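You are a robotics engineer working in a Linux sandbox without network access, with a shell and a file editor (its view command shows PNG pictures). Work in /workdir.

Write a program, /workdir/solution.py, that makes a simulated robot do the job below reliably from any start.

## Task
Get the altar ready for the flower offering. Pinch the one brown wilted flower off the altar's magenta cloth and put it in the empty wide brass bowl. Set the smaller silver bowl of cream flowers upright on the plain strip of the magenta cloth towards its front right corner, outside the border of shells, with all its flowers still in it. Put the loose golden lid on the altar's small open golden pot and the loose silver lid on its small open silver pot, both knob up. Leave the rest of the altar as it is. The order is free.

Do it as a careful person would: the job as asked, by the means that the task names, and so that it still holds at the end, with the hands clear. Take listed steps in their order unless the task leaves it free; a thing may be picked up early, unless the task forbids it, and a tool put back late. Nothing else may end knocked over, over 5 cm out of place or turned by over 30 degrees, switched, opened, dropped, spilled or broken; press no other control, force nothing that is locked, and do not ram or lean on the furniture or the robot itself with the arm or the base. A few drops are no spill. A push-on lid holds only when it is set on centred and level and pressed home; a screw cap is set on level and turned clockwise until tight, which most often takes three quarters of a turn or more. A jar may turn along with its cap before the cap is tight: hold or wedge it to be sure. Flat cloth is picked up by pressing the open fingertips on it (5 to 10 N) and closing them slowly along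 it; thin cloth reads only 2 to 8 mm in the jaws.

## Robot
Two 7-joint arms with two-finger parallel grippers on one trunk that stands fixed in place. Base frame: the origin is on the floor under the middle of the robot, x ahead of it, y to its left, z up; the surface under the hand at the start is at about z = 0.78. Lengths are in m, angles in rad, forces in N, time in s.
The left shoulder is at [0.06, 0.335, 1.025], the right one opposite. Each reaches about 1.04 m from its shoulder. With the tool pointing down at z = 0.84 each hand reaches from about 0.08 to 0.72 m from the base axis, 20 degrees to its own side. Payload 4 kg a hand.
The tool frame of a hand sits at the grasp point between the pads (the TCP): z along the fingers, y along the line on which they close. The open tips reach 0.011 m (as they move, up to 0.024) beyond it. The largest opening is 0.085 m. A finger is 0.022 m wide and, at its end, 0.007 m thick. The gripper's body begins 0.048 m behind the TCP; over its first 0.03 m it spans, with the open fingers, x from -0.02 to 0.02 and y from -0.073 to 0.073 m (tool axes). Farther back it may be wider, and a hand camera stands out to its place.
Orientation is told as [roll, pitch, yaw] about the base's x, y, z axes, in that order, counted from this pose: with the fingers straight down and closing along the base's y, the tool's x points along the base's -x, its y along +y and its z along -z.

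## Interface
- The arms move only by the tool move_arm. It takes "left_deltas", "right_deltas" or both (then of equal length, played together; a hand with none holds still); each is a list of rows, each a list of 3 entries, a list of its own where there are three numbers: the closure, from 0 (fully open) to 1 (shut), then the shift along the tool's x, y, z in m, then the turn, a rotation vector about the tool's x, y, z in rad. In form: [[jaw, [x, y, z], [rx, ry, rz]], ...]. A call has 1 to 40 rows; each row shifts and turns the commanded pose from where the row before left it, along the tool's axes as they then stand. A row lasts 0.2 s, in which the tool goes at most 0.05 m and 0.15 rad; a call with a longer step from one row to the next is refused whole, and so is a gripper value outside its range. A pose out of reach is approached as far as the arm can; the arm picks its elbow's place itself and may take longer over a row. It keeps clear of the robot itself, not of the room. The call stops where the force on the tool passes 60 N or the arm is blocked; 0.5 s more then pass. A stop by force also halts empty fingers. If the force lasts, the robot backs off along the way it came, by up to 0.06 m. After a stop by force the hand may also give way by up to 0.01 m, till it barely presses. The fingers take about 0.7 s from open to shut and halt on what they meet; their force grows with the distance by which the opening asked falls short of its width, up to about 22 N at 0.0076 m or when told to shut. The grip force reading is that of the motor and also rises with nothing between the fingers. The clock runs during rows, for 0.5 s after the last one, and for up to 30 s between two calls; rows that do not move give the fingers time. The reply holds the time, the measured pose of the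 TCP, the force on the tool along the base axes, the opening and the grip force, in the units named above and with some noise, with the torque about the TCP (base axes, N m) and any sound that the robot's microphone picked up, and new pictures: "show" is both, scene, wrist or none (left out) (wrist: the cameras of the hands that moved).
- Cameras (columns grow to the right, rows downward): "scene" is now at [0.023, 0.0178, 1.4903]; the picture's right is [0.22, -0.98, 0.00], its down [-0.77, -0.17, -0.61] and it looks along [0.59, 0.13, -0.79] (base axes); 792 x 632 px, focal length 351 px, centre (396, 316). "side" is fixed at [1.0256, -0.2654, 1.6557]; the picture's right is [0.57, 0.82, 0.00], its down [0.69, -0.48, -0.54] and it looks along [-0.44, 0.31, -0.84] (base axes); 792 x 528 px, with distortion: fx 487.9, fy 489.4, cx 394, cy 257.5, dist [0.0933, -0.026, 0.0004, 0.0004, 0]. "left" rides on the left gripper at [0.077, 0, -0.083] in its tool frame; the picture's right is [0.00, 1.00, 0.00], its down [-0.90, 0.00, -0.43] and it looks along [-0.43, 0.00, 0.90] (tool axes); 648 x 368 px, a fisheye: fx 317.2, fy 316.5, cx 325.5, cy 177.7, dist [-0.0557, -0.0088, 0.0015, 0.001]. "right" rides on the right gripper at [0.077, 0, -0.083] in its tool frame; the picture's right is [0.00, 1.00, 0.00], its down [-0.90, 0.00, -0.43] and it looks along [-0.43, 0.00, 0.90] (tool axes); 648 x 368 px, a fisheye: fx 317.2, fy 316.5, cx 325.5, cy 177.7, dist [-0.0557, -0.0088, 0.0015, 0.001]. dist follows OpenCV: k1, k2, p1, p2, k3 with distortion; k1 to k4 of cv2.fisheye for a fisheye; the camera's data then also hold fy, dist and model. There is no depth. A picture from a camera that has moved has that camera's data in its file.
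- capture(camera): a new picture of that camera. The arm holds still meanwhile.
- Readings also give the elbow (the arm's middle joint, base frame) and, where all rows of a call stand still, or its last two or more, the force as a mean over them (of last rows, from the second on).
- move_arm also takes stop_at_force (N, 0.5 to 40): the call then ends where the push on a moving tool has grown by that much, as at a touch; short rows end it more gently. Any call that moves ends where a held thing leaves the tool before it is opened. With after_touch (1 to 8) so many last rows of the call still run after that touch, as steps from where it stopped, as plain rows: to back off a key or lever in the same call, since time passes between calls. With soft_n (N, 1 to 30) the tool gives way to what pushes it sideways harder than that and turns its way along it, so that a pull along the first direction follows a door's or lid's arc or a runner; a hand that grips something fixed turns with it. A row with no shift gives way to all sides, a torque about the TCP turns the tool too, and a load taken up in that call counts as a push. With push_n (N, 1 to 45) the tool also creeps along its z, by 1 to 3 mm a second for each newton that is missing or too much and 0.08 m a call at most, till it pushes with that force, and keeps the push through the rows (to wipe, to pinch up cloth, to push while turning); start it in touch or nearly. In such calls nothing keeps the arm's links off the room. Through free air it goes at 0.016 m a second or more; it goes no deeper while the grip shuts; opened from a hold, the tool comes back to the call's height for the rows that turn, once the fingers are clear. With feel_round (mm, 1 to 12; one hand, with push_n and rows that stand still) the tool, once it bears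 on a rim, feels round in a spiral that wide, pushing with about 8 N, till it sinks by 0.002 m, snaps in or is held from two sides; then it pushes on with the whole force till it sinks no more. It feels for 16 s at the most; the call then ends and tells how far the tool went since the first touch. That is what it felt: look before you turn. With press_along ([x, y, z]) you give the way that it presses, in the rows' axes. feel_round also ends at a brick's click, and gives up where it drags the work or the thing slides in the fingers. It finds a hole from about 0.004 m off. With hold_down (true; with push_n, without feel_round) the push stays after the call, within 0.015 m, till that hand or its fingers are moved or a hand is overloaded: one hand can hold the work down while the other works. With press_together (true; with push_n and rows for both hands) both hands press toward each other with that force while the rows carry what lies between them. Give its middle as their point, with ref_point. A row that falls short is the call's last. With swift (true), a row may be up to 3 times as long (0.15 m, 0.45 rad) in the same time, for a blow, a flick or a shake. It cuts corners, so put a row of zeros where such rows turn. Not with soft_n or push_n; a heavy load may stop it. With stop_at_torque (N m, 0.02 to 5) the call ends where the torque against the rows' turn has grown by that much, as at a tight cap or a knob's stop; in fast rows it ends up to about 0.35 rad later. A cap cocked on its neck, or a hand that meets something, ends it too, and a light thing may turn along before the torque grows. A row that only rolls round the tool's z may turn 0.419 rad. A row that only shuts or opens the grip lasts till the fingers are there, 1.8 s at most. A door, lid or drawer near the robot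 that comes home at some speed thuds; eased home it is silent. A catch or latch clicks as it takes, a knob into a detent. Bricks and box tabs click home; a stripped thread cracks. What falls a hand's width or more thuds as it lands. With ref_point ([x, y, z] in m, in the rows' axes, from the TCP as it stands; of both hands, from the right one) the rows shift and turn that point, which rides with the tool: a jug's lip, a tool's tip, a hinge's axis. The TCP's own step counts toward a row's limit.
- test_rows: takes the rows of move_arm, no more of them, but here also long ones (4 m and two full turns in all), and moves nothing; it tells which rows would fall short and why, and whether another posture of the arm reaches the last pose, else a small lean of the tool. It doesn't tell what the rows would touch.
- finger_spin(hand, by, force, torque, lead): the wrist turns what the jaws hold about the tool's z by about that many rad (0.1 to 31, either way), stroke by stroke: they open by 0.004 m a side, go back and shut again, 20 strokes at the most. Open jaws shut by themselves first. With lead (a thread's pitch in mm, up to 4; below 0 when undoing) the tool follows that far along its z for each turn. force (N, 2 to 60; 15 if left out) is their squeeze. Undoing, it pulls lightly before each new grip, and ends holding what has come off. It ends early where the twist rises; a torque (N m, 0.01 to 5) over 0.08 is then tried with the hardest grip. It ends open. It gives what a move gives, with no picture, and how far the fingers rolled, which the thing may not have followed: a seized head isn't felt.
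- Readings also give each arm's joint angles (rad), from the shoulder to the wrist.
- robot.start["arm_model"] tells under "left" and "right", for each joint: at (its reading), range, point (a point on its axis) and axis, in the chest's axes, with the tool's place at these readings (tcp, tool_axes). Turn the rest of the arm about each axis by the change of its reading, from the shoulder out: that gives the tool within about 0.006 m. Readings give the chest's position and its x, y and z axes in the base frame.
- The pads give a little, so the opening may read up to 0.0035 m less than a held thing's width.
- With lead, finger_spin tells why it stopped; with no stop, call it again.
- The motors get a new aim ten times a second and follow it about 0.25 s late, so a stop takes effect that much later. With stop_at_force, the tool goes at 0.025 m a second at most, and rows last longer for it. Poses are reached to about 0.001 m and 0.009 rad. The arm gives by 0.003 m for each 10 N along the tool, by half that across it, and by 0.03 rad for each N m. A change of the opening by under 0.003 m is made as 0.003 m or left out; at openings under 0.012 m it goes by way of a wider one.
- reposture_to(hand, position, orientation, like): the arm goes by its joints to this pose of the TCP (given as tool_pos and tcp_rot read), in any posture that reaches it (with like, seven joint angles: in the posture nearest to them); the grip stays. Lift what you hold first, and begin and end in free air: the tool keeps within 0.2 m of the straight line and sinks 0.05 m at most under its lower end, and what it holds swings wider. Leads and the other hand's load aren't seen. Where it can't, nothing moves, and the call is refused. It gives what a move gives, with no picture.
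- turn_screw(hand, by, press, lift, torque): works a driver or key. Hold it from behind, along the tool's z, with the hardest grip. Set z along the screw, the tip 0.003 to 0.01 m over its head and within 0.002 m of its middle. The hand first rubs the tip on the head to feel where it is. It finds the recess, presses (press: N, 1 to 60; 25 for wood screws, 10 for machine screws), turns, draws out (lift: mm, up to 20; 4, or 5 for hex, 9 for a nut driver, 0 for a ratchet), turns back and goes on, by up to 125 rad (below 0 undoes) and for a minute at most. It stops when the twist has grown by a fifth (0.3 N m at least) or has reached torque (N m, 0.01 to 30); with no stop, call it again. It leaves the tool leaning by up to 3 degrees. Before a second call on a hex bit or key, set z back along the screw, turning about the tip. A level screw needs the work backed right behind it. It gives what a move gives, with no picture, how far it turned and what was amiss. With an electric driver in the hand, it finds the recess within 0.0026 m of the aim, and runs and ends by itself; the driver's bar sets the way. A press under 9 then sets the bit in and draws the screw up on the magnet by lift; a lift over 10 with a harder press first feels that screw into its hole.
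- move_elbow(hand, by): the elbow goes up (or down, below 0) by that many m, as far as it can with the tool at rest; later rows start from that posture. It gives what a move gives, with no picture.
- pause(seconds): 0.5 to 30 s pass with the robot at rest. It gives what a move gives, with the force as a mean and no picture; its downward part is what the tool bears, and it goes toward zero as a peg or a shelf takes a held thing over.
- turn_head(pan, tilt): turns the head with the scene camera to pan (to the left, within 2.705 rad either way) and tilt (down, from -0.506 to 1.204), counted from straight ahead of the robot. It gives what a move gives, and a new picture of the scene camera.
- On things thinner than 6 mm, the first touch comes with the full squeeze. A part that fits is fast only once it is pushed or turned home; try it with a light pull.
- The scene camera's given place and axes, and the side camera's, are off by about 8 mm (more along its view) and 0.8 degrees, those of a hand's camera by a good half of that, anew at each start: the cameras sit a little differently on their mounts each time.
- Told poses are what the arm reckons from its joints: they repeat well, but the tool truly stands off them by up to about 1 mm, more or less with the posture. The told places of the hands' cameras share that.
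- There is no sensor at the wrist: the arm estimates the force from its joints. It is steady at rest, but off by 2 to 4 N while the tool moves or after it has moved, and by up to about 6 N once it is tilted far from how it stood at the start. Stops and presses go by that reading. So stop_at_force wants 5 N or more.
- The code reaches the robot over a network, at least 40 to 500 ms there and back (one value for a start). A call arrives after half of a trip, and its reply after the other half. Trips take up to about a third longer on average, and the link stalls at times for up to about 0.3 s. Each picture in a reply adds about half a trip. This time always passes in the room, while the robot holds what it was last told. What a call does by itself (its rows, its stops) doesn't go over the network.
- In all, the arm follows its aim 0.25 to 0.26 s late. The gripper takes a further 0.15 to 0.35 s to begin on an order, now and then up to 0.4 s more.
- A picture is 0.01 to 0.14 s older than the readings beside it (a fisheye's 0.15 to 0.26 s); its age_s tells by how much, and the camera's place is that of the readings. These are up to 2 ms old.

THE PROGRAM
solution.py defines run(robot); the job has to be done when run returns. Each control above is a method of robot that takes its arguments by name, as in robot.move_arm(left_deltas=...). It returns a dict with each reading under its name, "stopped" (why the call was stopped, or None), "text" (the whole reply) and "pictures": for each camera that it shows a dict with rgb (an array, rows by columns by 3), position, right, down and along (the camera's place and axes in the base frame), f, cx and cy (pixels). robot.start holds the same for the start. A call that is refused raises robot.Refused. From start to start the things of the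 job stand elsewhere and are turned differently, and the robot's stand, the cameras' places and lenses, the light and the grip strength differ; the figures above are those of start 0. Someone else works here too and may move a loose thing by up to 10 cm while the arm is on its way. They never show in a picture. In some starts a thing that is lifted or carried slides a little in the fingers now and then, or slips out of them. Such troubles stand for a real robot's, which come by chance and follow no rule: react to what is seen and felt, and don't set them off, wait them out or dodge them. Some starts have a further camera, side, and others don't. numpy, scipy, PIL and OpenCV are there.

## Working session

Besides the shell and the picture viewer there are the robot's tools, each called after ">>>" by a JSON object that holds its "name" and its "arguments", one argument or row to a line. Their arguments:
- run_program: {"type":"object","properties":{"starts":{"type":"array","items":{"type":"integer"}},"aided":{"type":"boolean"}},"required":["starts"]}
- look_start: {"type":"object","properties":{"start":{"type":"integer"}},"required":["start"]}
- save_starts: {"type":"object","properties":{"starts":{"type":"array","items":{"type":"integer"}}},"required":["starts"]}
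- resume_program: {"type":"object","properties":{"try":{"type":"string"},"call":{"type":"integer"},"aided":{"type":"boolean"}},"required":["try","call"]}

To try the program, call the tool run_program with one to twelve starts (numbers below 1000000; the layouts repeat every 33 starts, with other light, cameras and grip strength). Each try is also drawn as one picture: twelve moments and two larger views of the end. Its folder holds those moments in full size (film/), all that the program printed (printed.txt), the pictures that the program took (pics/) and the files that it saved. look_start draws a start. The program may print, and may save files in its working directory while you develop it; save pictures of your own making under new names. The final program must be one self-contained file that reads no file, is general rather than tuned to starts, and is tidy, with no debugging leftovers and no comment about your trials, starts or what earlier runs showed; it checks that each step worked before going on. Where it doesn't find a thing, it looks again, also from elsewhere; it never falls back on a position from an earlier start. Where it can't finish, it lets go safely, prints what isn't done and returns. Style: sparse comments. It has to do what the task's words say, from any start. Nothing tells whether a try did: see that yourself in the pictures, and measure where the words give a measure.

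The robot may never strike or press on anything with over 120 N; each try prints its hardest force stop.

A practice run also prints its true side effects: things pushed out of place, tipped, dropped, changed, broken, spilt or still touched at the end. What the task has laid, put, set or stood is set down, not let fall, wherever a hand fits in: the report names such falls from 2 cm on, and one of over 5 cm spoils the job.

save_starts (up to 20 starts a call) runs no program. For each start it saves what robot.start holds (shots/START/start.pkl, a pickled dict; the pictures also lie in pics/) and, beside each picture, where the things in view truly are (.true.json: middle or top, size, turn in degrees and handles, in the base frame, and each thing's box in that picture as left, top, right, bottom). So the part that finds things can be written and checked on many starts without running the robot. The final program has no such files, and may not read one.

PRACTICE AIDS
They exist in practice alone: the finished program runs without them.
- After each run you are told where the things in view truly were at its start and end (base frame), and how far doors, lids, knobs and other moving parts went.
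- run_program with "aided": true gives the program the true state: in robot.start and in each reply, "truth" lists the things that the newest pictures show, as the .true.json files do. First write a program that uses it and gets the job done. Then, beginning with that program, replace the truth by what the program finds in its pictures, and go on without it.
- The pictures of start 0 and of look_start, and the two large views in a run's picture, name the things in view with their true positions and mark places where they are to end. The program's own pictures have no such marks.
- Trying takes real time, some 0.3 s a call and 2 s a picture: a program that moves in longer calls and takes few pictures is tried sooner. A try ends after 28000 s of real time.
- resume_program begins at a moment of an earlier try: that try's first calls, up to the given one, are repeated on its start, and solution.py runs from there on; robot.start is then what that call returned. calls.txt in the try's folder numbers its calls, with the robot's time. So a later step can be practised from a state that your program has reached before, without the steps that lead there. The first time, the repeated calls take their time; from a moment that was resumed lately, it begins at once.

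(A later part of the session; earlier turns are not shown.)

```bash
cd /workdir && cat solution.py | sed -n 1,560p
```

```text
"""Gets the altar ready: wilted flower into the brass bowl, flower bowl onto the cloth, lids onto their pots."""
from collections import namedtuple
from functools import partial

import cv2
import numpy as np
from scipy import ndimage
from scipy.optimize import least_squares
from scipy.signal import fftconvolve
from scipy.spatial.transform import Rotation

UP = np.array([0.0, 0.0, 1.0])
COUNTER = 0.78
CLOTH = COUNTER + 0.075
SEAT = CLOTH + 0.022
ALTAR_DEPTH = 0.365
DRAPE = 0.06

FULL_OPENING = 0.085
WRIST_TO_TCP = 0.3095
WRIST_RANGE = (0.275, 0.727)
CAMERA_IN_TOOL = np.array([0.077, 0.0, -0.083])
FINGERTIPS = np.array([-0.005, 0.0, 0.024])

# Places for a hand's camera, from the middle of the altar's front edge: x, y, height and the hand's tilt.
VIEWPOINTS = {
    "right": [(-0.03, -0.1, 0.5, 0.62), (-0.25, 0.0, 0.34, 0.45), (-0.13, 0.0, 0.34, 0.5),
              (0.06, -0.17, 0.33, 0.5), (-0.1, -0.15, 0.42, 0.4), (-0.16, 0.16, 0.34, 0.45)],
    "left": [(0.05, 0.2, 0.47, 0.72), (-0.28, 0.24, 0.34, 0.42), (-0.15, 0.2, 0.34, 0.47),
             (-0.3, 0.42, 0.34, 0.4), (-0.3, 0.02, 0.34, 0.42), (-0.14, 0.0, 0.34, 0.47),
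             (-0.02, 0.24, 0.33, 0.5), (0.2, 0.2, 0.37, 0.8)],
}

# Round things: the rim's radius and height, the whole height, the innermost clear circle, and the rise towards it.
Shape = namedtuple("Shape", "radius rim height inner slope")
SHAPES = {
    "wilted flower": Shape(0.010, 0.003, 0.006, 0.010, 0.0),
    "brass bowl": Shape(0.054, 0.043, 0.044, 0.054, 0.0),
    "flower bowl": Shape(0.0345, 0.034, 0.035, 0.0335, 0.0),
    "golden lid": Shape(0.022, 0.004, 0.0245, 0.022, 0.0),
    "silver lid": Shape(0.021, 0.004, 0.039, 0.012, 0.57),
    "golden pot": Shape(0.026, 0.025, 0.026, 0.019, 0.0),
    "silver pot": Shape(0.020, 0.025, 0.026, 0.0165, 0.0),
}
# The ranges of red and yellow tint inside a thing's rim.
TINTS = {
    "brass bowl": ((0.0, 0.55), (0.45, 1.4)),
    "flower bowl": ((-0.05, 0.3), (0.06, 0.42)),
    "golden lid": ((0.0, 0.42), (0.3, 0.82)),
    "silver lid": ((-0.12, 0.24), (-0.1, 0.29)),
    "golden pot": ((0.05, 0.55), (0.78, 1.6)),
    "silver pot": ((0.55, 1.4), (-0.3, 0.3)),
}
LEVELS = {
    "wilted flower": (COUNTER, CLOTH),
    "brass bowl": (COUNTER,),
    "flower bowl": (COUNTER, CLOTH),
    "golden lid": (COUNTER, CLOTH, SEAT),
    "silver lid": (COUNTER, CLOTH, SEAT),
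    "golden pot": (CLOTH,),
    "silver pot": (CLOTH,),
}
KNOB_RADIUS = 0.004


class Setback(Exception):
    """A step did not go as planned."""


class Slip(Setback):
    """A hand has lost its load."""


class Impasse(Setback):
    """Trying again would not help."""


def at_height(point, z):
    return np.array([point[0], point[1], z])


def apart(a, b):
    return float(np.hypot(a[0] - b[0], a[1] - b[1]))


def turn2d(angle):
    return np.array([[np.cos(angle), -np.sin(angle)], [np.sin(angle), np.cos(angle)]])


def attitude(heading, tilt):
    """Tool axes with the fingers leaning from straight down towards the heading, camera on top."""
    ch, sh, ct, st = np.cos(heading), np.sin(heading), np.cos(tilt), np.sin(tilt)
    return np.array([[ct * ch, sh, st * ch], [ct * sh, -ch, st * sh], [st, 0.0, -ct]])


def tip_length(opening):
    """How far the fingertips reach beyond the TCP."""
    return np.sqrt(0.057 ** 2 - (opening / 2 - 0.006) ** 2) - 0.0328


# ---------------------------------------------------------------- pictures

class View:
    """A picture with its camera's geometry; a hand's picture also knows what the fingers hide."""

    def __init__(self, picture, mount=np.zeros(6), tool=None):
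        axes = Rotation.from_matrix(np.column_stack([picture[k] for k in ("right", "down", "along")])).as_matrix()
        self.picture, self.tool = picture, tool
        self.rgb = picture["rgb"].astype(np.float32)
        self.position = picture["position"] + axes @ mount[:3]
        self.axes = axes @ Rotation.from_rotvec(mount[3:6]).as_matrix()
        self.focal = np.array([picture["f"], picture.get("fy", picture["f"])])
        self.centre = np.array([picture["cx"], picture["cy"]])

    def _radius(self, angle):
        if self.picture.get("model") == "fisheye":
            return angle * np.polyval([*self.picture["dist"][::-1], 1.0], angle ** 2)
        return np.tan(np.minimum(angle, 1.4))

    def project(self, points):
        local = (np.asarray(points) - self.position) @ self.axes
        off = np.hypot(local[..., 0], local[..., 1]) + 1e-12
        scale = self._radius(np.arctan2(off, local[..., 2])) / off
        return self.centre + self.focal * local[..., :2] * scale[..., None]

    def on_plane(self, pixels, z):
        flat = (np.asarray(pixels) - self.centre) / self.focal
        off = np.linalg.norm(flat, axis=-1, keepdims=True) + 1e-12
        angles = np.linspace(0.0, 1.3, 1000)
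        angle = np.interp(off, self._radius(angles), angles)
        rays = np.concatenate([flat / off * np.sin(angle), np.cos(angle)], axis=-1) @ self.axes.T
        return self.position + rays * (z - self.position[2]) / rays[..., 2:]

    def _behind_fingers(self, points):
        tcp, axes, opening = self.tool
        eye, local = (self.position - tcp) @ axes, (points - tcp) @ axes
        tip = tip_length(opening) + 0.001
        hidden = np.zeros(points.shape[:-1], bool)
        for x, front in ((0.021, -0.012), (0.012, tip), (0.0, tip), (-0.012, tip)):
            share = (eye[0] - x) / np.maximum(eye[0] - local[..., 0], 1e-6)
            y = np.abs(eye[1] + share * (local[..., 1] - eye[1]))
            z = eye[2] + share * (local[..., 2] - eye[2])
            inner = opening / 2 - 0.002 + np.minimum(z + 0.018, 0.0)
            outer = opening / 2 + 0.009 + 0.55 * (tip - z)
            hidden |= (share < 1) & (z < front) & (y > inner) & (y < outer)
        return hidden

    def sample(self, points):
        """The colours at a grid of points, and which of these are in sight."""
        pixels = self.project(points).astype(np.float32)
        u, v = pixels[..., 0], pixels[..., 1]
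        rows, columns = self.rgb.shape[:2]
        seen = (u > 1) & (u < columns - 2) & (v > 1) & (v < rows - 2)
        if self.tool is not None:
            seen &= np.linalg.norm((pixels - self.centre) / self.focal, axis=-1) < 0.97
            seen &= ~self._behind_fingers(points)
        return cv2.remap(self.rgb, u, v, cv2.INTER_CUBIC).clip(0), seen


class Plan:
    """A view redrawn to scale, as seen from above, on the level plane through a point."""

    def __init__(self, view, middle, reach, step):
        self.middle, self.step, self.half = np.asarray(middle, float), step, int(round(reach / step))
        self.points = self.place(*np.indices((2 * self.half + 1,) * 2))
        self.rgb, self.seen = view.sample(self.points)

    def place(self, row, column):
        row, column = np.asarray(row, float), np.asarray(column, float)
        return self.middle + self.step * np.stack([self.half - row, self.half - column, 0 * row], axis=-1)


def matching_spots(first, second):
    """Pairs of places in two plans that show the same patch of texture."""
    patch, play = 16, 24
    textures = []
    for plan in (first, second):
        grey = plan.rgb.mean(axis=2)
        textures.append(cv2.GaussianBlur(grey, (0, 0), 1) - cv2.GaussianBlur(grey, (0, 0), 5))
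    shared = ndimage.minimum_filter(first.seen & second.seen, 2 * patch + 5)
    span = patch + play
    pairs = []
    for i in range(span, len(shared) - span, patch):
        for j in range(span, len(shared) - span, patch):
            if not shared[i, j]:
                continue
            fit = cv2.matchTemplate(textures[1][i - span:i + span + 1, j - span:j + span + 1],
                                    textures[0][i - patch:i + patch + 1, j - patch:j + patch + 1],
                                    cv2.TM_CCOEFF_NORMED)
            _, best, _, (x, y) = cv2.minMaxLoc(fit)
            if best < 0.6 or not (0 < x < 2 * play and 0 < y < 2 * play):
                continue
            peak = fit[y - 1:y + 2, x - 1:x + 2]
            slope = np.array([peak[2, 1] - peak[0, 1], peak[1, 2] - peak[1, 0]]) / 2
            mixed = (peak[2, 0] + peak[0, 2] - peak[2, 2] - peak[0, 0]) / 4
            curve = np.array([[2 * best - peak[2, 1] - peak[0, 1], mixed], [mixed, 2 * best - peak[1, 2] - peak[1, 0]]])
            if np.linalg.eigvalsh(curve)[0] > 0.03:
                di, dj = np.array([y, x]) - play + np.linalg.solve(curve, slope)
                pairs.append((first.place(i, j), second.place(i + di, j + dj)))
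    return np.array(pairs).reshape(-1, 2, 3)


def fit_mount(views, spot):
    """The shift and turn of a hand's camera that make its views of the counter agree, or None."""
    plans = [Plan(view, spot, 0.24, 0.001) for view in views]
    links = []
    for a in range(len(views)):
        for b in range(a):
            pairs = matching_spots(plans[a], plans[b])
            links.append((a, b, views[a].project(pairs[:, 0]), views[b].project(pairs[:, 1])))

    def misfit(mount):
        moved = [View(view.picture, mount) for view in views]
        gaps = [moved[a].on_plane(pa, COUNTER) - moved[b].on_plane(pb, COUNTER) for a, b, pa, pb in links]
        return np.concatenate([np.concatenate(gaps)[:, :2].ravel() / 0.0005, mount / 0.008])

    fit = least_squares(misfit, np.zeros(6), loss="soft_l1", x_scale=0.001)
    fit = least_squares(misfit, fit.x, loss="cauchy", x_scale=0.001)
    return fit.x if np.sum(np.abs(fit.fun) < 2) > 100 else None


# ---------------------------------------------------------------- finding things

def anywhere(points):
    return np.ones(points.shape[:-1], bool)


def tints(rgb):
    """How red and how yellow colours are, whatever their brightness."""
    red, green, blue = np.moveaxis(np.log(rgb + 12), -1, 0)
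    return red - green, green - blue


def is_cloth(rgb):
    red, yellow = tints(rgb)
    return (red > 0.55) & (yellow < -0.2)


def roundness(plan, radius):
    """For each place on a plan, how much of a circle round it runs along edges."""
    shades = np.log(cv2.GaussianBlur(plan.rgb, (0, 0), 0.8) + 20)
    slopes = cv2.Sobel(shades, -1, 1, 0) + 1j * cv2.Sobel(shades, -1, 0, 1)
    edges = (slopes ** 2).sum(axis=2) + 6 * (slopes[..., 0] - slopes[..., 2]) ** 2
    seen = ndimage.minimum_filter(plan.seen, 3)
    edges *= seen / (np.abs(edges) + 0.05)
    span = np.arange(-int(radius / plan.step) - 3, int(radius / plan.step) + 4)
    around = span[None, :] + 1j * span[:, None]
    ring = np.exp(-(np.abs(around) - radius / plan.step) ** 2)
    ring /= ring.sum()
    along = fftconvolve(edges, ring * np.exp(-2j * np.angle(around)), "same").real
    return along / np.maximum(fftconvolve(seen, ring, "same"), 0.7)


def unroll(view, foot, radii, heights):
    """The colours on circles about an upright axis, by angle and circle, and which are in sight."""
    angles = np.linspace(0, 2 * np.pi, 72, endpoint=False)[:, None]
    circles = np.broadcast_arrays(radii * np.cos(angles), radii * np.sin(angles), heights)
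    return view.sample(foot + np.stack(circles, axis=-1))


def symmetry(view, name, foot):
    """How sharply the circles of a round thing line up about this foot."""
    shape = SHAPES[name]
    radii = np.arange(shape.inner - 0.003, shape.radius + 0.003, 0.0005)
    rgb, seen = unroll(view, foot, radii, shape.rim + shape.slope * np.maximum(shape.radius - radii, 0))
    steps = np.diff(np.log(rgb + 20), axis=1) * (seen[:, 1:] & seen[:, :-1])[..., None]
    return np.sum(np.mean(steps, axis=0) ** 2) + 4 * np.sum(np.mean(steps[..., 0] - steps[..., 2], axis=0) ** 2)


def seam_darkness(view, name, foot):
    """How plainly a thin dark line runs round the rim of a thing with this foot."""
    rgb, _ = unroll(view, foot, SHAPES[name].radius + np.array([-0.0007, 0.0003, 0.0013]), SHAPES[name].rim)
    shades = np.log(rgb + 20).mean(axis=2)
    return np.mean(np.clip(shades[:, ::2] - shades[:, 1:2], 0.0, 0.1))


def best_near(point, merit, millimetres=3):
    """The place of greatest merit on the level round a point."""
    for step, count in ((0.001, millimetres), (0.0004, 1), (0.00015, 1)):
        span = step * np.arange(-count, count + 1)
        point = max((point + [x, y, 0.0] for x in span for y in span), key=merit)
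    return point


def knob_darkness(view, knob):
    """How much darker a ball at this place is than what is seen round it."""
    across = np.linalg.svd((knob - view.position)[None])[2][1:]
    angles = np.linspace(0, 2 * np.pi, 24, endpoint=False)
    spokes = np.column_stack([np.cos(angles), np.sin(angles)]) @ across
    rgb, _ = view.sample(knob + KNOB_RADIUS * np.array([0.6, 0.8, 1.2, 1.4])[:, None, None] * spokes)
    shades = np.log(rgb + 20).mean(axis=2)
    return float(np.mean(np.minimum(shades[2:].mean(axis=0) - shades[:2].mean(axis=0), 0.4)))


def find_round(view, name, middle, reach, allowed=anywhere, least=0.6):
    """The merit and the foot of the likeliest sighting of a round thing that stands on this level, or None."""
    shape = SHAPES[name]
    radius = shape.inner if name.endswith("pot") else shape.radius
    plan = Plan(view, middle + shape.rim * UP, reach + shape.radius, 0.001 if radius < 0.03 else 0.0015)
    score = roundness(plan, radius) * allowed(plan.points)
    score *= np.linalg.norm(plan.points - plan.middle, axis=-1) < reach
    sightings = []
    for row, column in np.argwhere((score == ndimage.maximum_filter(score, 15)) & (score > least - 0.2)):
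        foot, merit = at_height(plan.points[row, column], middle[2]), score[row, column]
        inside, seen_inside = unroll(view, foot, np.linspace(0.2, 0.85, 8) * radius, shape.rim)
        around, seen_around = unroll(view, foot, shape.radius + np.array([0.005, 0.008, 0.011]), shape.rim)
        if min(seen_inside.mean(), seen_around.mean()) < 0.4:
            continue
        colour = tints(np.median(inside[seen_inside], axis=0))
        if tints(np.median(around[seen_around], axis=0))[1] > 0.45:
            continue
        if not all(low < tint < high for tint, (low, high) in zip(colour, TINTS[name])):
            continue
        if name == "golden lid" and foot[2] == SEAT:
            foot = best_near(foot, partial(seam_darkness, view, name), 10)
        else:
            foot = best_near(foot, partial(symmetry, view, name))
        if name == "silver lid":
            merit += knob_darkness(view, find_knob(view, foot)) - 0.28
        if merit > least:
            sightings.append((merit, foot))
    return max(sightings, key=lambda sighting: sighting[0], default=None)


def find_knob(view, foot):
    """Where the silver lid's dark ball is."""
    return best_near(foot + (SHAPES["silver lid"].height - KNOB_RADIUS) * UP, lambda knob: knob_darkness(view, knob))


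def held_foot(view, name, foot):
    """Where the foot of a held thing is in the tool's axes, going by the part of its rim that shows."""
    tcp, axes, _ = view.tool
    across = np.linspace(-2.0, 2.0, 9)
    weights = across * np.exp(-across ** 2)

    def contrast(place):
        rgb, seen = unroll(view, place, SHAPES[name].radius + 0.0003 + 0.001 * across, SHAPES[name].rim)
        spokes = rgb[seen.all(axis=1)]
        return np.sum(tints(spokes)[0] @ weights) / max(len(spokes), 16)

    place = best_near(tcp + axes @ foot, contrast, 8)
    return axes.T @ (place - tcp) if contrast(place) > 0.25 else foot


def find_flower(view, middle, reach, allowed):
    """The merit and the place of the likeliest lone brown patch of a flower's size on this level, or None."""
    plan = Plan(view, middle + SHAPES["wilted flower"].rim * UP, reach + 0.02, 0.001)
    yellow = tints(cv2.GaussianBlur(plan.rgb, (0, 0), 0.7))[1]
    distance = np.hypot(*np.mgrid[-15:16, -15:16])
    around = cv2.dilate(cv2.GaussianBlur(yellow, (0, 0), 1.5), ((distance > 13.5) & (distance < 15)).astype(np.uint8))
    score = cv2.filter2D(yellow, -1, (distance < 9) / np.sum(distance < 9)) - around
    score *= ndimage.minimum_filter(plan.seen, 21) & allowed(plan.points)
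    score *= np.linalg.norm(plan.points - plan.middle, axis=-1) < reach
    row, column = np.unravel_index(np.argmax(score), score.shape)
    if score[row, column] < (0.12 if middle[2] == CLOTH else 0.07):
        return None
    close = np.linalg.norm(plan.points - plan.points[row, column], axis=-1) < 0.0135
    petals = close & (yellow > around[row, column] + score[row, column])
    (x, y), _ = cv2.minEnclosingCircle(np.float32(1000 * plan.points[petals][:, :2]))
    return score[row, column], np.array([x / 1000, y / 1000, middle[2]])


def find_petals(view, middle, reach, allowed=anywhere, least=0.26):
    """The merit and the place of the plainest star of six brown petals on this level, or None."""
    plan = Plan(view, middle + SHAPES["wilted flower"].rim * UP, reach + 0.008, 0.0008)
    shades = np.log(plan.rgb + 20)
    shades = np.dstack([shades, shades[..., 0] - shades[..., 2]])
    around = plan.step * (np.arange(-10, 11) + 1j * np.arange(-10, 11)[:, None])
    ring = (np.abs(around) > 0.005) & (np.abs(around) < 0.0081)

    def mean(values, weights):
        return fftconvolve(values, weights[..., None] / np.abs(weights).sum(), "same", axes=(0, 1))

    sixfold = 2 * np.sum(np.abs(mean(shades, ring * np.exp(6j * np.angle(around)))) ** 2, axis=-1)
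    score = sixfold / (np.sum(mean(shades ** 2, ring) - mean(shades, ring) ** 2, axis=-1) + 0.006)
    score *= mean(shades[..., 3:], np.abs(around) < 0.004)[..., 0] > 0.22
    score *= ndimage.minimum_filter(plan.seen, 13, mode="constant") & allowed(plan.points)
    score *= np.linalg.norm(plan.points - plan.middle, axis=-1) < reach
    best = np.unravel_index(np.argmax(score), score.shape)
    return (score[best], at_height(plan.points[best], middle[2])) if score[best] > least else None


def find_altar(view):
    """The altar's top as a block, from the outline of its cloth, or None."""
    plan = Plan(view, [0.85, 0.0, CLOTH], 0.55, 0.002)
    cloth = is_cloth(cv2.GaussianBlur(plan.rgb, (0, 0), 1)) & plan.seen
    labels, _ = ndimage.label(ndimage.binary_opening(cloth, iterations=2))
    sizes = np.bincount(labels.ravel())[1:]
    if sizes.max(initial=0) * plan.step ** 2 < 0.03:
        return None
    cloth = labels == 1 + np.argmax(sizes)
    down, right = np.gradient(ndimage.gaussian_filter(cloth.astype(float), 4))
    yaw = np.angle(np.sum((down + 1j * right) ** 4)) / 4
    x, y = (plan.points[cloth][:, :2] @ turn2d(yaw)).T

    def edge(values, along):
        lines = np.round((along - along.min()) / 0.01).astype(int)
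        return np.percentile(ndimage.maximum(values, lines, np.unique(lines)), 60)

    front, left, right = -edge(-x, y), edge(y, x), -edge(-y, x)
    front += DRAPE * max(front - view.position[0], 0.0) / (view.position[2] - CLOTH)
    if left - right < 0.4:
        return None
    return Block((0.0, 0.0), CLOTH, yaw=yaw).beside((front, front + ALTAR_DEPTH), (right, left), CLOTH)


def find_border(view, altar, known):
    """The square of shells, and whatever stands on the plain strips beside it but the known things, as blocks."""
    step, (deep, wide) = 0.002, altar.half
    xs, ys = np.arange(0.004 - deep, deep - 0.02, step), np.arange(0.008 - wide, wide - 0.008, step)
    points = np.array([[altar.place(x, y, CLOTH + 0.003) for y in ys] for x in xs])
    rgb, seen = view.sample(points)
    covered = ~is_cloth(rgb) & seen

    def span(values, shares):
        labels, _ = ndimage.label(ndimage.binary_closing(shares > 0.45, iterations=3))
        run = values[labels == 1 + np.argmax(np.bincount(labels, minlength=2)[1:])]
        if len(run) * step < 0.2:
            raise Setback("the border of shells is not in sight")
        return run[0] - 0.004, run[-1] + 0.004

    right, left = span(ys, covered.sum(axis=0) / np.maximum(seen.sum(axis=0), 1))
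    front, _ = span(xs, covered[:, (ys > right) & (ys < left)].mean(axis=1))
    covered[:, (ys > right - 0.004) & (ys < left + 0.004)] = False
    for block in known:
        covered &= block.distance(points) > 0.006
    labels, _ = ndimage.label(ndimage.binary_opening(covered, iterations=6))
    ornaments = [altar.beside(xs[rows][[0, -1]], ys[columns][[0, -1]], CLOTH + 0.072)
                 for rows, columns in ndimage.find_objects(labels)]
    return altar.beside((front, deep), (right, left), CLOTH + 0.012), ornaments


# ---------------------------------------------------------------- arms

class Block:
    """An upright obstacle: a rectangle on the plan, grown by a radius, up to a height."""

    def __init__(self, middle, top, radius=0.0, half=(0.0, 0.0), yaw=0.0):
        self.middle, self.top, self.radius = np.array(middle[:2], float), top, radius
        self.half, self.yaw = np.array(half, float), yaw

    def local(self, points):
        return (np.asarray(points)[..., :2] - self.middle) @ turn2d(self.yaw)

    def place(self, x, y, z):
        return at_height(self.middle + turn2d(self.yaw) @ [x, y], z)

    def beside(self, xs, ys, top):
        """A block that spans these ranges along this one's axes."""
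        return Block(self.place(np.mean(xs), np.mean(ys), 0.0), top, 0.0, (np.ptp(xs) / 2, np.ptp(ys) / 2), self.yaw)

    def distance(self, points):
        return np.linalg.norm(np.maximum(np.abs(self.local(points)) - self.half, 0.0), axis=-1) - self.radius


def outside(points, blocks, margin=0.0):
    return np.all([block.distance(points) > margin for block in blocks], axis=0)


def hand_balls(tcp, axes, opening):
    """Centres and radii of balls that enclose the fingers, the camera and the wrist."""
    balls = [(0, 0, -0.11, 0.048), (-0.05, 0, -0.11, 0.024), (0.085, 0, -0.095, 0.028), (0, 0, -0.055, 0.02),
             (0, 0, -0.18, 0.05), (0, 0, -0.25, 0.05), (0, 0, -WRIST_TO_TCP, 0.06)]
    for side in (-1, 1):
        balls += [(0, side * opening / 2, tip_length(opening) - 0.01, 0.012),
                  (0, side * (opening / 2 + 0.01), -0.018, 0.016),
                  (0, side * 0.05, -0.065, 0.023), (0.055, side * 0.025, -0.15, 0.03)]
    balls = np.array(balls)
    return tcp + balls[:, :3] @ axes.T, balls[:, 3]


def clearance(tcp, axes, opening, blocks):
    centres, radii = hand_balls(tcp, axes, opening)
    gaps = [np.hypot(np.maximum(block.distance(centres), 0), np.maximum(centres[:, 2] - block.top, 0)) - radii
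            for block in blocks]
    return float(np.min(gaps, initial=1.0))


def between(start, end, share):
    """The pose that share of the way from one pose to another."""
    turn = Rotation.from_matrix(start[1].T @ end[1]).as_rotvec()
    return start[0] + share * (end[0] - start[0]), start[1] @ Rotation.from_rotvec(share * turn).as_matrix()


def angle_between(a, b):
    return float(Rotation.from_matrix(a.T @ b).magnitude())


# What a hand carries: its name, its foot in the tool's axes, and the pose in which it was taken up.
Load = namedtuple("Load", "name foot origin")


class Arm:
    def __init__(self, robot, hand):
        self.robot, self.hand = robot, hand
        self.side = 1 if hand == "left" else -1
        self.shoulder = np.add(robot.start["chest position"], robot.start["arm_model"][hand]["point"][1])
        self.mount = np.zeros(6)
        self.width = FULL_OPENING
        self.load = None
        self.halted = False
        self._note(robot.start)
        self.aim = (self.tcp, self.axes)

    def _note(self, reply):
        self.tcp = np.array(reply[f"{self.hand}_tool_pos"])
        self.axes = Rotation.from_euler("xyz", reply[f"{self.hand}_tcp_rot"]).as_matrix() @ np.diag([-1.0, 1.0, -1.0])
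        self.joints = np.array(reply[f"{self.hand}_joint angles"])
        self.elbow = np.array(reply[f"{self.hand}_elbow"])
        self.opening = reply[f"{self.hand}_opening"]
        self.squeeze = reply[f"{self.hand}_grip_force"]

    def bearing(self, point):
        return float(np.arctan2(point[1] - self.shoulder[1], point[0] - self.shoulder[0]))

    def stretch(self, tcp, axes):
        return float(np.linalg.norm(tcp - WRIST_TO_TCP * axes[:, 2] - self.shoulder))

    def reaches(self, tcp, axes):
        return WRIST_RANGE[0] < self.stretch(tcp, axes) < WRIST_RANGE[1]

    def holds(self):
        return self.squeeze > 5.0 and self.opening > 0.003

    def _play(self, poses, **options):
        """Runs through poses, one to a row; tells whether the last was reached."""
        for first in range(0, len(poses), 40):
            rows = []
            for tcp, axes in poses[first:first + 40]:
                shift = self.aim[1].T @ (tcp - self.aim[0])
                turn = Rotation.from_matrix(self.aim[1].T @ axes).as_rotvec()
                rows.append([float(1 - self.width / FULL_OPENING), shift.tolist(), turn.tolist()])
                self.aim = (tcp, axes)
            reply = self.robot.move_arm(**{f"{self.hand}_deltas": rows}, **options)
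            self._note(reply)
            short = np.linalg.norm(self.tcp - self.aim[0]) > 0.006 or angle_between(self.axes, self.aim[1]) > 0.04
            self.halted = bool(reply["stopped"] or short)
            if self.halted:
                self.aim = (self.tcp, self.axes)
                return False
        return True

    def follow(self, poses, speed=0.2):
        """Goes through poses, starting and ending gently."""
        poses = [self.aim, *poses]
        costs = [max(np.linalg.norm(b[0] - a[0]) / (0.2 * speed), angle_between(a[1], b[1]) / 0.14, 1e-6)
                 for a, b in zip(poses, poses[1:])]
        marks = np.concatenate([[0.0], np.cumsum(costs)])
        count = int(np.ceil(marks[-1])) + 2
        pace = np.minimum(np.minimum(np.arange(1, count + 1), np.arange(count, 0, -1)), 3)
        rows = []
        for mark in np.cumsum(pace) / pace.sum() * marks[-1]:
            leg = min(np.searchsorted(marks, mark) - 1, len(costs) - 1)
            rows.append(between(poses[leg], poses[leg + 1], (mark - marks[leg]) / costs[leg]))
        return self._play(rows)

    def move(self, tcp, axes=None, speed=0.2):
        return self.follow([(np.asarray(tcp, float), self.aim[1] if axes is None else axes)], speed)

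    def shift(self, by, speed=0.1):
```

```bash
cd /workdir && cat solution.py | sed -n 560,1131p
```

```text
    def shift(self, by, speed=0.1):
        return self.move(self.aim[0] + by, speed=speed)

    def feel(self, tcp, step=0.004, force=6.0):
        """Goes straight and slowly towards a place until something is touched; tells how far short it ended."""
        axes = self.aim[1]
        count = max(int(np.ceil(np.linalg.norm(tcp - self.aim[0]) / step)), 1)
        rows = [between(self.aim, (tcp, axes), (i + 1) / count) for i in range(count)]
        return 0.0 if self._play(rows, stop_at_force=force) else float(np.linalg.norm(tcp - self.tcp))

    def grip(self, width):
        self.width = width
        self._play([self.aim] * 3)

    def rest(self):
        self._note(self.robot.pause(seconds=0.5))
        self.aim = (self.tcp, self.axes)

    def steady_squeeze(self):
        readings = []
        for _ in range(3):
            self.rest()
            readings.append(self.squeeze)
        return float(np.mean(readings))

    def hover(self, height):
        """Brings the TCP to a height more closely than one move does."""
        for _ in range(5):
            if abs(height - self.tcp[2]) > 0.0004:
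                self.shift((height - self.tcp[2]) * UP)

    def mind_elbow(self):
        """Raises the elbow again if it has swung in towards the head."""
        heading = self.bearing(self.tcp - WRIST_TO_TCP * self.axes[:, 2])
        if self.side * ((self.elbow - self.shoulder)[:2] @ turn2d(heading))[1] < -0.13:
            self._note(self.robot.move_elbow(hand=self.hand, by=0.2))

    def look(self):
        self.rest()
        picture = self.robot.capture(camera=self.hand)["pictures"][self.hand]
        return View(picture, self.mount, (self.tcp, self.axes, self.opening))


# ---------------------------------------------------------------- the job

Task = namedtuple("Task", "words arm step needs")


class Job:
    def __init__(self, robot):
        self.robot = robot
        self.left, self.right = Arm(robot, "left"), Arm(robot, "right")
        self.altar = None
        self.border = None
        self.ornaments = []
        self.places = {}
        self.missing = set()
        self.undone = [
            Task("the wilted flower into its bowl", self.right, self.clear_flower, ("wilted flower", "brass bowl")),
            Task("the flower bowl onto the cloth", self.right, self.set_bowl, ("flower bowl",)),
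            Task("the silver lid onto its pot", self.left, partial(self.cover, "silver"), ("silver pot", "silver lid")),
            Task("the golden lid onto its pot", self.left, partial(self.cover, "golden"), ("golden pot", "golden lid")),
        ]

    # ---- getting about

    def flanks(self):
        """Room kept free for the wall to the altar's left and the rack before its right corner."""
        deep, wide = self.altar.half
        return [self.altar.beside((-deep - 0.095, deep), (wide + 0.15, wide + 0.27), COUNTER + 2.0),
                self.altar.beside((-deep - 0.235, -deep - 0.075), (-wide - 0.3, -wide + 0.04), COUNTER + 0.245)]

    def things(self, without=()):
        return [Block(place, place[2] + SHAPES[name].height, SHAPES[name].radius)
                for name, place in self.places.items() if name not in without]

    def low_blocks(self, without=()):
        deep, wide = self.altar.half
        blocks = [self.altar, self.altar.beside((-deep - 0.13, deep), (wide + 0.05, wide + 0.15), COUNTER + 0.05)]
        if self.border is not None:
            blocks += [self.border, Block(self.border.middle, CLOTH + 0.08, 0.095)]
        return blocks + self.things(without) + self.ornaments

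    def hub(self, z):
        """A place over the open counter before the altar."""
        return self.altar.place(-self.altar.half[0] - 0.2, 0.1, z)

    def safe_height(self, arm, tcp, axes, blocks):
        """The lowest height of the TCP at which hand and load pass over what stands here, the elbow not cramped."""
        centres, radii = hand_balls(tcp, axes, max(arm.width, arm.opening))
        lowest = centres[:, 2] - radii
        if arm.load:
            centres = np.vstack([centres, tcp + axes @ arm.load.foot])
            radii, lowest = np.append(radii, SHAPES[arm.load.name].radius), np.append(lowest, centres[-1, 2])
        floor = np.full(len(radii), COUNTER + 0.018)
        for block in blocks:
            floor = np.maximum(floor, block.top - 2.0 * np.maximum(block.distance(centres) - radii - 0.012, 0.0))
        rise = np.max(floor + 0.012 - lowest)
        wrist = tcp - WRIST_TO_TCP * axes[:, 2] - arm.shoulder
        lacking = (WRIST_RANGE[0] - 0.015) ** 2 - wrist[0] ** 2 - wrist[1] ** 2
        return tcp[2] + (max(rise, np.sqrt(lacking) - wrist[2]) if lacking > 0 else rise)

    def travel(self, arm, tcp, axes, speed=None):
        """Takes the hand to a pose, or as near above it as is clear, over low things and round tall ones."""
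        blocks, flanks = self.low_blocks(without=arm.load[:1] if arm.load else ()), self.flanks()

        def route(*stops):
            poses = []
            for a, b in zip(stops, stops[1:]):
                count = int(max(apart(a[0], b[0]) / 0.01, angle_between(a[1], b[1]) / 0.05)) + 2
                for share in np.linspace(0, 1, count):
                    point, turned = between(a, b, share)
                    height = max(point[2], self.safe_height(arm, point, turned, blocks))
                    poses.append((at_height(point, height), turned))
            return poses

        def cost(poses):
            rooms = [min(clearance(*pose, max(arm.width, arm.opening), flanks), 0.02) for pose in poses]
            points = np.array([point for point, _ in poses])
            return np.linalg.norm(np.diff(points, axis=0) * [1, 1, 3], axis=1).sum() - 100 * min(rooms)

        routes = [route(arm.aim, (tcp, axes))]
        halfway, half_turned = between(arm.aim, (tcp, axes), 0.5)
        for aside in (0.02, 0.045):
            routes.append(route(arm.aim, (halfway - [0.0, arm.side * aside, 0.0], half_turned), (tcp, axes)))
        for aside in ([0.0, 0.1, 0.0], [0.0, 0.0, 0.0], [0.08, 0.0, 0.0]):
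            hub = self.hub(min(arm.aim[0][2], tcp[2])) + aside
            swung = Rotation.from_rotvec((arm.bearing(hub) - arm.bearing(arm.aim[0])) * UP).as_matrix() @ arm.aim[1]
            routes.append(route(arm.aim, (hub, swung), (tcp, axes)))
            routes.append(route(arm.aim, (hub, swung), (hub, axes), (tcp, axes)))
        arrived = arm.follow(min(routes, key=cost), speed or (0.1 if arm.load else 0.2))
        self.check_load(arm)
        if arm.load is None:
            arm.mind_elbow()
        if not arrived:
            raise Setback(f"the {arm.hand} hand did not get where it should")

    def choose_attitude(self, arm, point, in_tool, tilts, opening, without):
        """The attitude that brings a point of the tool to a place with the most room and the least twist."""
        blocks = self.flanks() + self.low_blocks(without)
        blocks = [block for block in blocks if block is not self.altar or point[2] < CLOTH]
        options = []
        for tilt in tilts:
            for swing in np.radians(np.arange(-100, 101, 10)):
                axes = attitude(arm.bearing(point) + swing, tilt)
                tcp = point - axes @ in_tool
                poses = [tcp, tcp + 0.03 * UP - 0.04 * axes[:, 2]]
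                if all(arm.reaches(pose, axes) for pose in poses):
                    room = min(clearance(pose, axes, opening, blocks) for pose in poses)
                    options.append((100 * min(room, 0.015) - 0.3 * abs(swing) - 2 * abs(tilt - tilts[0]), axes))
        if not options:
            self.missing.add(without[0])
            raise Setback(f"the {without[0]} is out of reach")
        return max(options, key=lambda option: option[0])[1]

    def make_way(self, arm):
        """Takes a hand out of the head's view and turns its camera to the front."""
        tcp = arm.shoulder + [0.27, arm.side * 0.1, 0.1]
        heading = np.arctan2(arm.axes[1, 0], arm.axes[0, 0]) % (2 * np.pi)
        if arm.side * arm.joints[6] > 0:
            heading -= 2 * np.pi
        arm.follow([(at_height(arm.tcp, max(tcp[2], arm.tcp[2])), arm.axes),
                    (tcp, attitude(heading / 2, 0.0)), (tcp, attitude(0.0, 0.1))])

    def park(self, arm):
        tcp, axes = arm.shoulder + [0.27, arm.side * 0.1, 0.1], attitude(0.0, 0.1)
        self.travel(arm, self.hub(tcp[2]), axes)
        arm.move(tcp)

    # ---- looking

    def head_view(self, pan, tilt):
        self.robot.turn_head(pan=pan, tilt=tilt)
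        return View(self.robot.capture(camera="scene")["pictures"]["scene"])

    def locate_altar(self):
        for pan, tilt in ((0.0, 0.75), (0.35, 0.6), (-0.35, 0.6)):
            self.altar = find_altar(self.head_view(pan, tilt))
            if self.altar is not None:
                return
        raise Setback("the altar is not in sight")

    def calibrate(self, arm):
        """Finds how the hand's camera really sits by viewing the counter from several sides."""
        spot, views = self.hub(COUNTER), []
        self.travel(arm, at_height(spot, arm.tcp[2]), arm.aim[1])
        for height in (0.17, 0.2):
            for swing, tilt, rise in ((-1.5, 0.4, 0.0), (0.0, 0.0, 0.0), (0.0, 0.55, 0.07), (1.5, 0.4, 0.0)):
                axes = attitude(arm.bearing(spot) + swing, tilt)
                ahead = at_height(axes[:, 0], 0.0)
                self.travel(arm, spot + (height + rise) * UP - 0.1 * (tilt - 0.2) * ahead, axes)
                views.append(arm.look())
            mount = fit_mount(views, spot)
            if mount is not None:
                arm.mount = mount
                return

    def viewing_pose(self, x, y, height, tilt):
        """The pose that puts a hand's camera over a place given from the middle of the altar's front edge."""
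        axes = attitude(self.altar.yaw, tilt)
        return self.altar.place(x - self.altar.half[0], y, COUNTER + height) - axes @ CAMERA_IN_TOOL, axes

    def view_from(self, arm, viewpoint):
        arm.width = FULL_OPENING
        self.travel(arm, *self.viewing_pose(*viewpoint))
        return arm.look()

    def spot(self, view, name, levels, near=None, reach=None, least=0.6):
        """The merit and place of the best sighting of a thing on these levels, or None."""
        deep, wide = self.altar.half
        pot = name.replace("lid", "pot")
        others = self.things(without=(name, name.replace("pot", "lid"), pot)) + self.ornaments
        leftmost = 0.1 if name == "wilted flower" else wide + 0.32

        def on_counter(points):
            x, y = np.moveaxis(self.altar.local(points), -1, 0)
            free = (x < -deep + 0.01) & (y > -wide - 0.06) & (y < leftmost)
            sightlines = (view.position - points) / (view.position[2] - COUNTER)
            for block in self.low_blocks(without=(name,)) if name == "wilted flower" else []:
                free &= block.distance(points + sightlines * (block.top - COUNTER)) > 0
            return free

        def on_cloth(points):
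            free = (self.altar.distance(points) < 0.01) & (self.altar.local(points)[..., 1] < leftmost)
            if name.endswith(("pot", "flower")):
                free &= self.border.distance(points) > 0
            return free if name.endswith("pot") else free & outside(points, others, SHAPES[name].radius / 2)

        sightings = []
        for level in levels:
            middle = at_height(view.position if near is None else near, level)
            area = (middle, reach or min(view.position[2] - level, 0.4), on_counter if level == COUNTER else on_cloth)
            if name == "wilted flower":
                sightings += [find_flower(view, *area), level == COUNTER and find_petals(view, *area)]
            elif level != SEAT:
                sightings.append(find_round(view, name, *area, least))
            elif pot in self.places:
                sightings.append(find_round(view, name, at_height(self.places[pot], SEAT), 0.014, least=0.36))
        return max(filter(None, sightings), key=lambda sighting: sighting[0], default=None)

    def survey(self, arm):
        """Looks over the altar and the counter on a hand's side and notes what stands where."""
        view = self.view_from(arm, VIEWPOINTS[arm.hand][0])
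        if arm is self.right:
            self.altar = find_altar(view) or self.altar
            self.border, _ = find_border(view, self.altar, [])
        self.ornaments = []
        sightings = [(name, self.spot(view, name, [CLOTH]))
                     for name in (["wilted flower"] if arm is self.right else ["golden pot", "silver pot"])]
        for viewpoint in VIEWPOINTS[arm.hand][1:3]:
            counter = self.view_from(arm, viewpoint)
            sightings += [(name, self.spot(counter, name, [COUNTER])) for name in TINTS
                          if not name.endswith("pot") and self.places.get(name, UP * COUNTER)[2] == COUNTER]
        for name, (_, place) in sorted((pair for pair in sightings if pair[1]), key=lambda pair: pair[1][0]):
            self.places[name] = place
        _, self.ornaments = find_border(view, self.altar, self.things())

    def search(self, arm, name):
        """Looks for a thing from one place after another, beginning round where it was last seen."""
        last = self.altar.local(self.places.pop(name, arm.tcp)) + [self.altar.half[0], 0.0]
        nearby = []
        for offset in ((0.0, 0.0), (-0.05, 0.05), (0.05, -0.03)):
            pose = self.viewing_pose(*last + offset, 0.29, 0.45)
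            if arm.reaches(*pose) and clearance(*pose, FULL_OPENING, self.flanks()) > 0.015:
                nearby.append((*last + offset, 0.29, 0.45))
        usual = np.array(sorted(VIEWPOINTS[arm.hand], key=lambda viewpoint: apart(viewpoint, last)))
        for viewpoints in ([*nearby, *usual], usual + [-0.04, -0.03 * arm.side, 0.0, 0.05]):
            best = None
            for viewpoint in viewpoints:
                sighting = self.spot(self.view_from(arm, viewpoint), name, LEVELS[name])
                twice = sighting and best and apart(sighting[1], best[1]) < 0.01
                if sighting and sighting[0] > 0.8 or twice and name == "wilted flower":
                    best = sighting
                    break
                best = max(filter(None, (best, sighting)), key=lambda sighting: sighting[0], default=None)
            if best:
                self.places[name] = best[1]
                self.missing.discard(name)
                return
        raise Impasse(f"the {name} is nowhere to be seen")

    def stand_off(self, name, tcp, axes):
        """Draws a place of the TCP back until the altar does not hide a thing at its foot from the camera."""
        place = self.places[name]
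        gap = max(self.altar.distance(place) - SHAPES[name].radius, 0.0)
        overhang = self.altar.local(tcp + axes @ CAMERA_IN_TOOL)[0] + self.altar.half[0]
        excess = max(overhang + 0.02 - gap, 0.0) if place[2] + SHAPES[name].rim < COUNTER + 0.02 else 0.0
        return self.altar.place(*self.altar.local(tcp) - [excess, 0.0], tcp[2])

    def close_in(self, arm, name, pose_for):
        """Moves to where a thing is seen well and looks until it is where it was thought to be."""
        for _ in range(4):
            thought = self.places[name]
            tcp, axes = pose_for(thought)
            self.travel(arm, self.stand_off(name, tcp, axes), axes)
            view = arm.look()
            sighting = self.spot(view, name, [thought[2]], thought, 0.012, least=0.75)
            if sighting:
                self.places[name] = sighting[1]
                return sighting[1], axes, view
            arm.shift(0.06 * UP - 0.06 * axes[:, 2])
            sighting = self.spot(arm.look(), name, [thought[2]], thought, 0.13)
            if sighting is None:
                break
            self.places[name] = sighting[1]
        self.missing.add(name)
        raise Setback(f"the {name} is not where it was")

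    # ---- handling

    def take_up(self, arm, name, place):
        arm.load = Load(name, arm.axes.T @ (place - arm.tcp), (arm.tcp, arm.axes))

    def check_load(self, arm):
        """Makes sure that the hand still has its load; a flower is held too lightly to go by the squeeze alone."""
        if arm.load is None or not arm.halted and (arm.holds() or arm.load.name == "wilted flower"):
            return
        if arm.steady_squeeze() < 0.3 or arm.opening < 0.003:
            name = arm.load.name
            self.places[name] = arm.tcp + arm.axes @ arm.load.foot
            self.missing.add(name)
            arm.load = None
            raise Slip(f"the {name} slipped out of the fingers")

    def set_down(self, arm, tcp, slack):
        """Lowers the hand to a place, and as much beyond it, until something bears."""
        arm.move(at_height(tcp, arm.aim[0][2]), speed=0.05)
        if arm.feel(tcp + 0.008 * UP) < 0.005:
            arm.feel(tcp - slack * UP, 0.001, 5.0)
        self.check_load(arm)

    def release(self, arm, width):
        self.places[arm.load.name] = arm.tcp + arm.axes @ arm.load.foot
        arm.load = None
        arm.grip(width)

    def pinch_flower(self, arm, name):
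        """Takes a flower with no more force than holds it, the fingertips just clear of what it lies on."""
        arm.width = 0.032

        def over_flower(place):
            axes = self.choose_attitude(arm, place, FINGERTIPS, np.arange(0.05, 0.8, 0.05), arm.width, (name,))
            return place - axes @ FINGERTIPS + 0.03 * UP, axes

        place, axes, _ = self.close_in(arm, name, over_flower)
        tcp = place - axes @ FINGERTIPS + 0.006 * axes[2, 0] * UP
        self.set_down(arm, tcp, 0.005)
        if arm.tcp[2] > tcp[2] + 0.003:
            raise Setback(f"the fingers met something on their way to the {name}")
        height = arm.tcp[2] + 0.0021
        arm.move(at_height(arm.aim[0], height))
        # The jaws make no small steps, so each slightly tighter pinch starts from a wider opening.
        for width in 0.0222 - np.geomspace(0.002, 0.009, 18):
            arm.grip(width + 0.0035)
            arm.hover(height)
            arm.grip(width)
            if arm.steady_squeeze() > 0.4:
                self.take_up(arm, name, place)
                arm.shift(0.003 * UP)
                if arm.steady_squeeze() > 0.3:
                    return
                arm.load = None
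        self.missing.add(name)
        raise Setback(f"the pinch missed the {name}")

    def clear_flower(self, arm):
        flower, bowl, floor = "wilted flower", "brass bowl", 0.009 * UP

        def over_bowl(place):
            tilts = (0.15, 0.05, 0.3, 0.45, 0.6)
            axes = self.choose_attitude(arm, place + floor, FINGERTIPS, tilts, 0.03, (bowl, flower))
            return place - axes @ FINGERTIPS + 0.064 * UP - 0.025 * axes[:, 0], axes

        self.pinch_flower(arm, flower)
        try:
            place, axes, _ = self.close_in(arm, bowl, over_bowl)
            tcp = place + floor - axes @ FINGERTIPS
            arm.follow([(at_height(tcp, arm.aim[0][2]), axes), (tcp + 0.02 * UP, axes)], 0.1)
            if arm.feel(tcp) > 0.006:
                self.check_load(arm)
                raise Setback("the fingers met something on their way into the brass bowl")
            self.release(arm, 0.03)
        except Slip as slip:
            print(slip)
        place, _, view = self.close_in(arm, bowl, over_bowl)
        if find_petals(view, place + 0.005 * UP, 0.028, least=0.075) is None:
            self.missing.add(flower)
            raise Setback("the wilted flower is not in the brass bowl")
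        self.places[flower] = place

    def carry_aside(self, arm):
        """Takes the load low along the altar's front towards the plain strip, so that it need not cross the shells."""
        name, (tcp, axes) = arm.load.name, arm.aim
        foot = tcp + axes @ arm.load.foot
        strip = self.altar.local(self.border.place(*-self.border.half, 0.0))[1]
        way = self.altar.place(self.altar.local(foot)[0], strip, COUNTER) - foot
        steps = []
        for step in np.linspace(0.02 * UP, 0.02 * UP + way, 20):
            if not (outside(foot + step, self.things(without=(name,)), SHAPES[name].radius + 0.005)
                    and clearance(tcp + step, axes, arm.opening, [self.altar]) > 0
                    and clearance(tcp + step, axes, arm.opening, self.flanks()) > 0.015):
                break
            steps.append(step)
        if steps:
            arm.follow([(tcp + step, axes) for step in steps], 0.1)
            self.check_load(arm)

    def set_bowl(self, arm):
        name = "flower bowl"
        grasp = (SHAPES[name].rim - 0.002) * UP
        front, right = self.altar.local(self.border.place(*-self.border.half, 0.0))
        goal = self.altar.place(front + 0.075, (right - self.altar.half[1]) / 2, CLOTH)
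        if not outside(goal, self.things(without=(name,)), SHAPES[name].radius):
            raise Impasse("the place for the flower bowl is not free")
        tilt = next((tilt for tilt in np.arange(0.15, 1.0, 0.05)
                     if arm.reaches(goal + grasp + 0.04 * UP, attitude(arm.bearing(goal) + 0.3, tilt))), 1.0)
        arm.width = FULL_OPENING

        def over_bowl(place):
            axes = self.choose_attitude(arm, place + grasp, np.zeros(3), (tilt,), FULL_OPENING, (name,))
            return place + grasp - 0.05 * axes[:, 2], axes

        place, axes, _ = self.close_in(arm, name, over_bowl)
        arm.move(at_height(place, arm.aim[0][2]))
        if arm.feel(place + grasp) > 0.005:
            raise Setback("the fingers met something on their way round the flower bowl")
        arm.grip(0.06)
        if not (arm.holds() and arm.opening < 0.076):
            raise Setback("the grip missed the flower bowl")
        self.take_up(arm, name, place)
        if place[2] < CLOTH:
            self.carry_aside(arm)
        axes = self.choose_attitude(arm, goal + grasp, np.zeros(3), (tilt,), FULL_OPENING, (name,))
        self.travel(arm, goal + grasp + 0.015 * UP, axes, 0.15)
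        foot = held_foot(arm.look(), name, arm.load.foot)
        self.set_down(arm, goal - axes @ foot, 0.012)
        self.release(arm, FULL_OPENING)
        arm.shift(0.03 * UP - 0.03 * axes[:, 2])
        sighting = self.spot(arm.look(), name, [CLOTH], goal, 0.01)
        if sighting is None:
            self.missing.add(name)
            raise Setback("the flower bowl does not stand where it should")
        self.places[name] = sighting[1]

    def cover(self, metal, arm):
        lid, pot = f"{metal} lid", f"{metal} pot"
        knob = (SHAPES[lid].height - KNOB_RADIUS) * UP
        in_tool = np.array([0.0, 0.0, tip_length(2 * KNOB_RADIUS) - (0.0035 if metal == "golden" else 0.007)])
        seat = at_height(self.places[pot], SEAT)
        for tilt in np.arange(0.3 if metal == "golden" else 0.4, 1.2, 0.02):
            axes = attitude(arm.bearing(seat), tilt)
            if arm.reaches(seat + knob + 0.02 * UP - axes @ in_tool, axes):
                break
        if tilt > 0.8:
            in_tool[0] = -0.004
        arm.width = 0.05

        def over_lid(place):
            axes = self.choose_attitude(arm, place + knob, in_tool, (tilt,), 0.03, (lid,))
            return place + knob - axes @ in_tool - 0.045 * axes[:, 2], axes

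        def before_pot(place):
            axes = attitude(arm.bearing(place), tilt)
            back = at_height(axes[:, 0], 0.0) / np.cos(tilt) * np.interp(tilt, (0.6, 1.0), (0.05, 0.09))
            return at_height(place, SEAT + 0.0185) - back - axes @ arm.load.foot, axes

        place, axes, _ = self.close_in(arm, lid, over_lid)
        tcp = place + knob - axes @ in_tool
        arm.width = 0.024
        arm.move(at_height(tcp, arm.aim[0][2]))
        if arm.feel(tcp) > 0.002:
            raise Setback(f"the fingers met something on their way to the {lid}")
        arm.grip(0.0)
        if not (arm.holds() and arm.opening < 0.012):
            raise Setback(f"the grip missed the {lid}'s knob")
        self.take_up(arm, lid, place)

        place, axes, view = self.close_in(arm, pot, before_pot)
        foot = held_foot(view, lid, arm.load.foot * [1, 0, 1])
        seat = at_height(place, SEAT)
        self.travel(arm, seat + 0.012 * UP - axes @ foot, axes)
        arm.rest()
        self.set_down(arm, seat - arm.axes @ foot, 0.0)
        self.release(arm, 0.056)
        self.settle_lid(arm, lid, seat, in_tool)

    def settle_lid(self, arm, lid, seat, in_tool):
        """Looks at a lid that was let go on its pot, and eases it towards the middle until it lies level."""
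        height = arm.tcp[2]
        for _ in range(6):
            arm.shift(-0.012 * arm.axes[:, 2])
            view = arm.look()
            sighting = self.spot(view, lid, [SEAT])
            if sighting is None:
                self.missing.add(lid)
                raise Setback(f"the {lid} is not on its pot")
            foot = self.places[lid] = sighting[1]
            knob = find_knob(view, foot) if lid == "silver lid" else foot
            if apart(foot, seat) > (0.0045 if lid == "silver lid" else 0.003):
                ease = seat - foot
            elif apart(knob, foot) > 0.0014:
                ease = at_height(knob - foot, 0.0) * 0.002 / apart(knob, foot)
                seat = foot + ease
            else:
                arm.shift(0.02 * UP - 0.02 * arm.axes[:, 2])
                return
            arm.width = 0.024
            arm.move(at_height(knob - arm.axes @ in_tool, height), speed=0.05)
            arm.grip(0.0)
            arm.follow([(arm.aim[0] + 0.001 * UP + share * ease, arm.aim[1]) for share in (0, 1)], 0.01)
            arm.grip(0.056)
        raise Setback(f"the {lid} does not lie level")

    # ---- the whole

    def let_go(self, arm):
        """Puts what the hand holds back where it came from, and lifts the hand clear."""
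        arm.rest()
        if arm.load:
            tcp, axes = arm.load.origin
            try:
                self.travel(arm, tcp + 0.02 * UP, axes)
            except Setback as setback:
                print(setback)
        if arm.load:
            arm.rest()
            arm.feel(at_height(arm.tcp, arm.load.origin[0][2]))
            arm.load = None
        arm.grip(min(max(arm.width, arm.opening + 0.015), FULL_OPENING))
        if arm.tcp[2] < CLOTH + 0.12:
            arm.shift(0.03 * UP - 0.03 * arm.axes[:, 2])

    def attempt(self, arm, step, needs=()):
        """Tries a step until it has worked, looking anew for whatever went missing; tells whether it did."""
        for _ in range(6):
            try:
                for name in needs:
                    if name in self.missing or name not in self.places:
                        self.search(arm, name)
                step(arm)
                return True
            except (Setback, self.robot.Refused) as setback:
                print(setback)
                self.let_go(arm)
                if isinstance(setback, Impasse):
                    break
        return False

    def carry_out(self):
        self.make_way(self.left)
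        self.make_way(self.right)
        self.locate_altar()
        for arm in (self.right, self.left):
            ready = self.attempt(arm, self.calibrate) and self.attempt(arm, self.survey)
            for task in [task for task in self.undone if task.arm is arm and ready]:
                if self.attempt(arm, task.step, task.needs):
                    self.undone.remove(task)
            self.attempt(arm, self.park)
            if not ready:
                return


def run(robot):
    job = Job(robot)
    try:
        job.carry_out()
    except (Setback, robot.Refused) as setback:
        print(setback)
    for task in job.undone:
        print("Not done:", task.words)
    if not job.undone:
        print("The altar is ready.")
```

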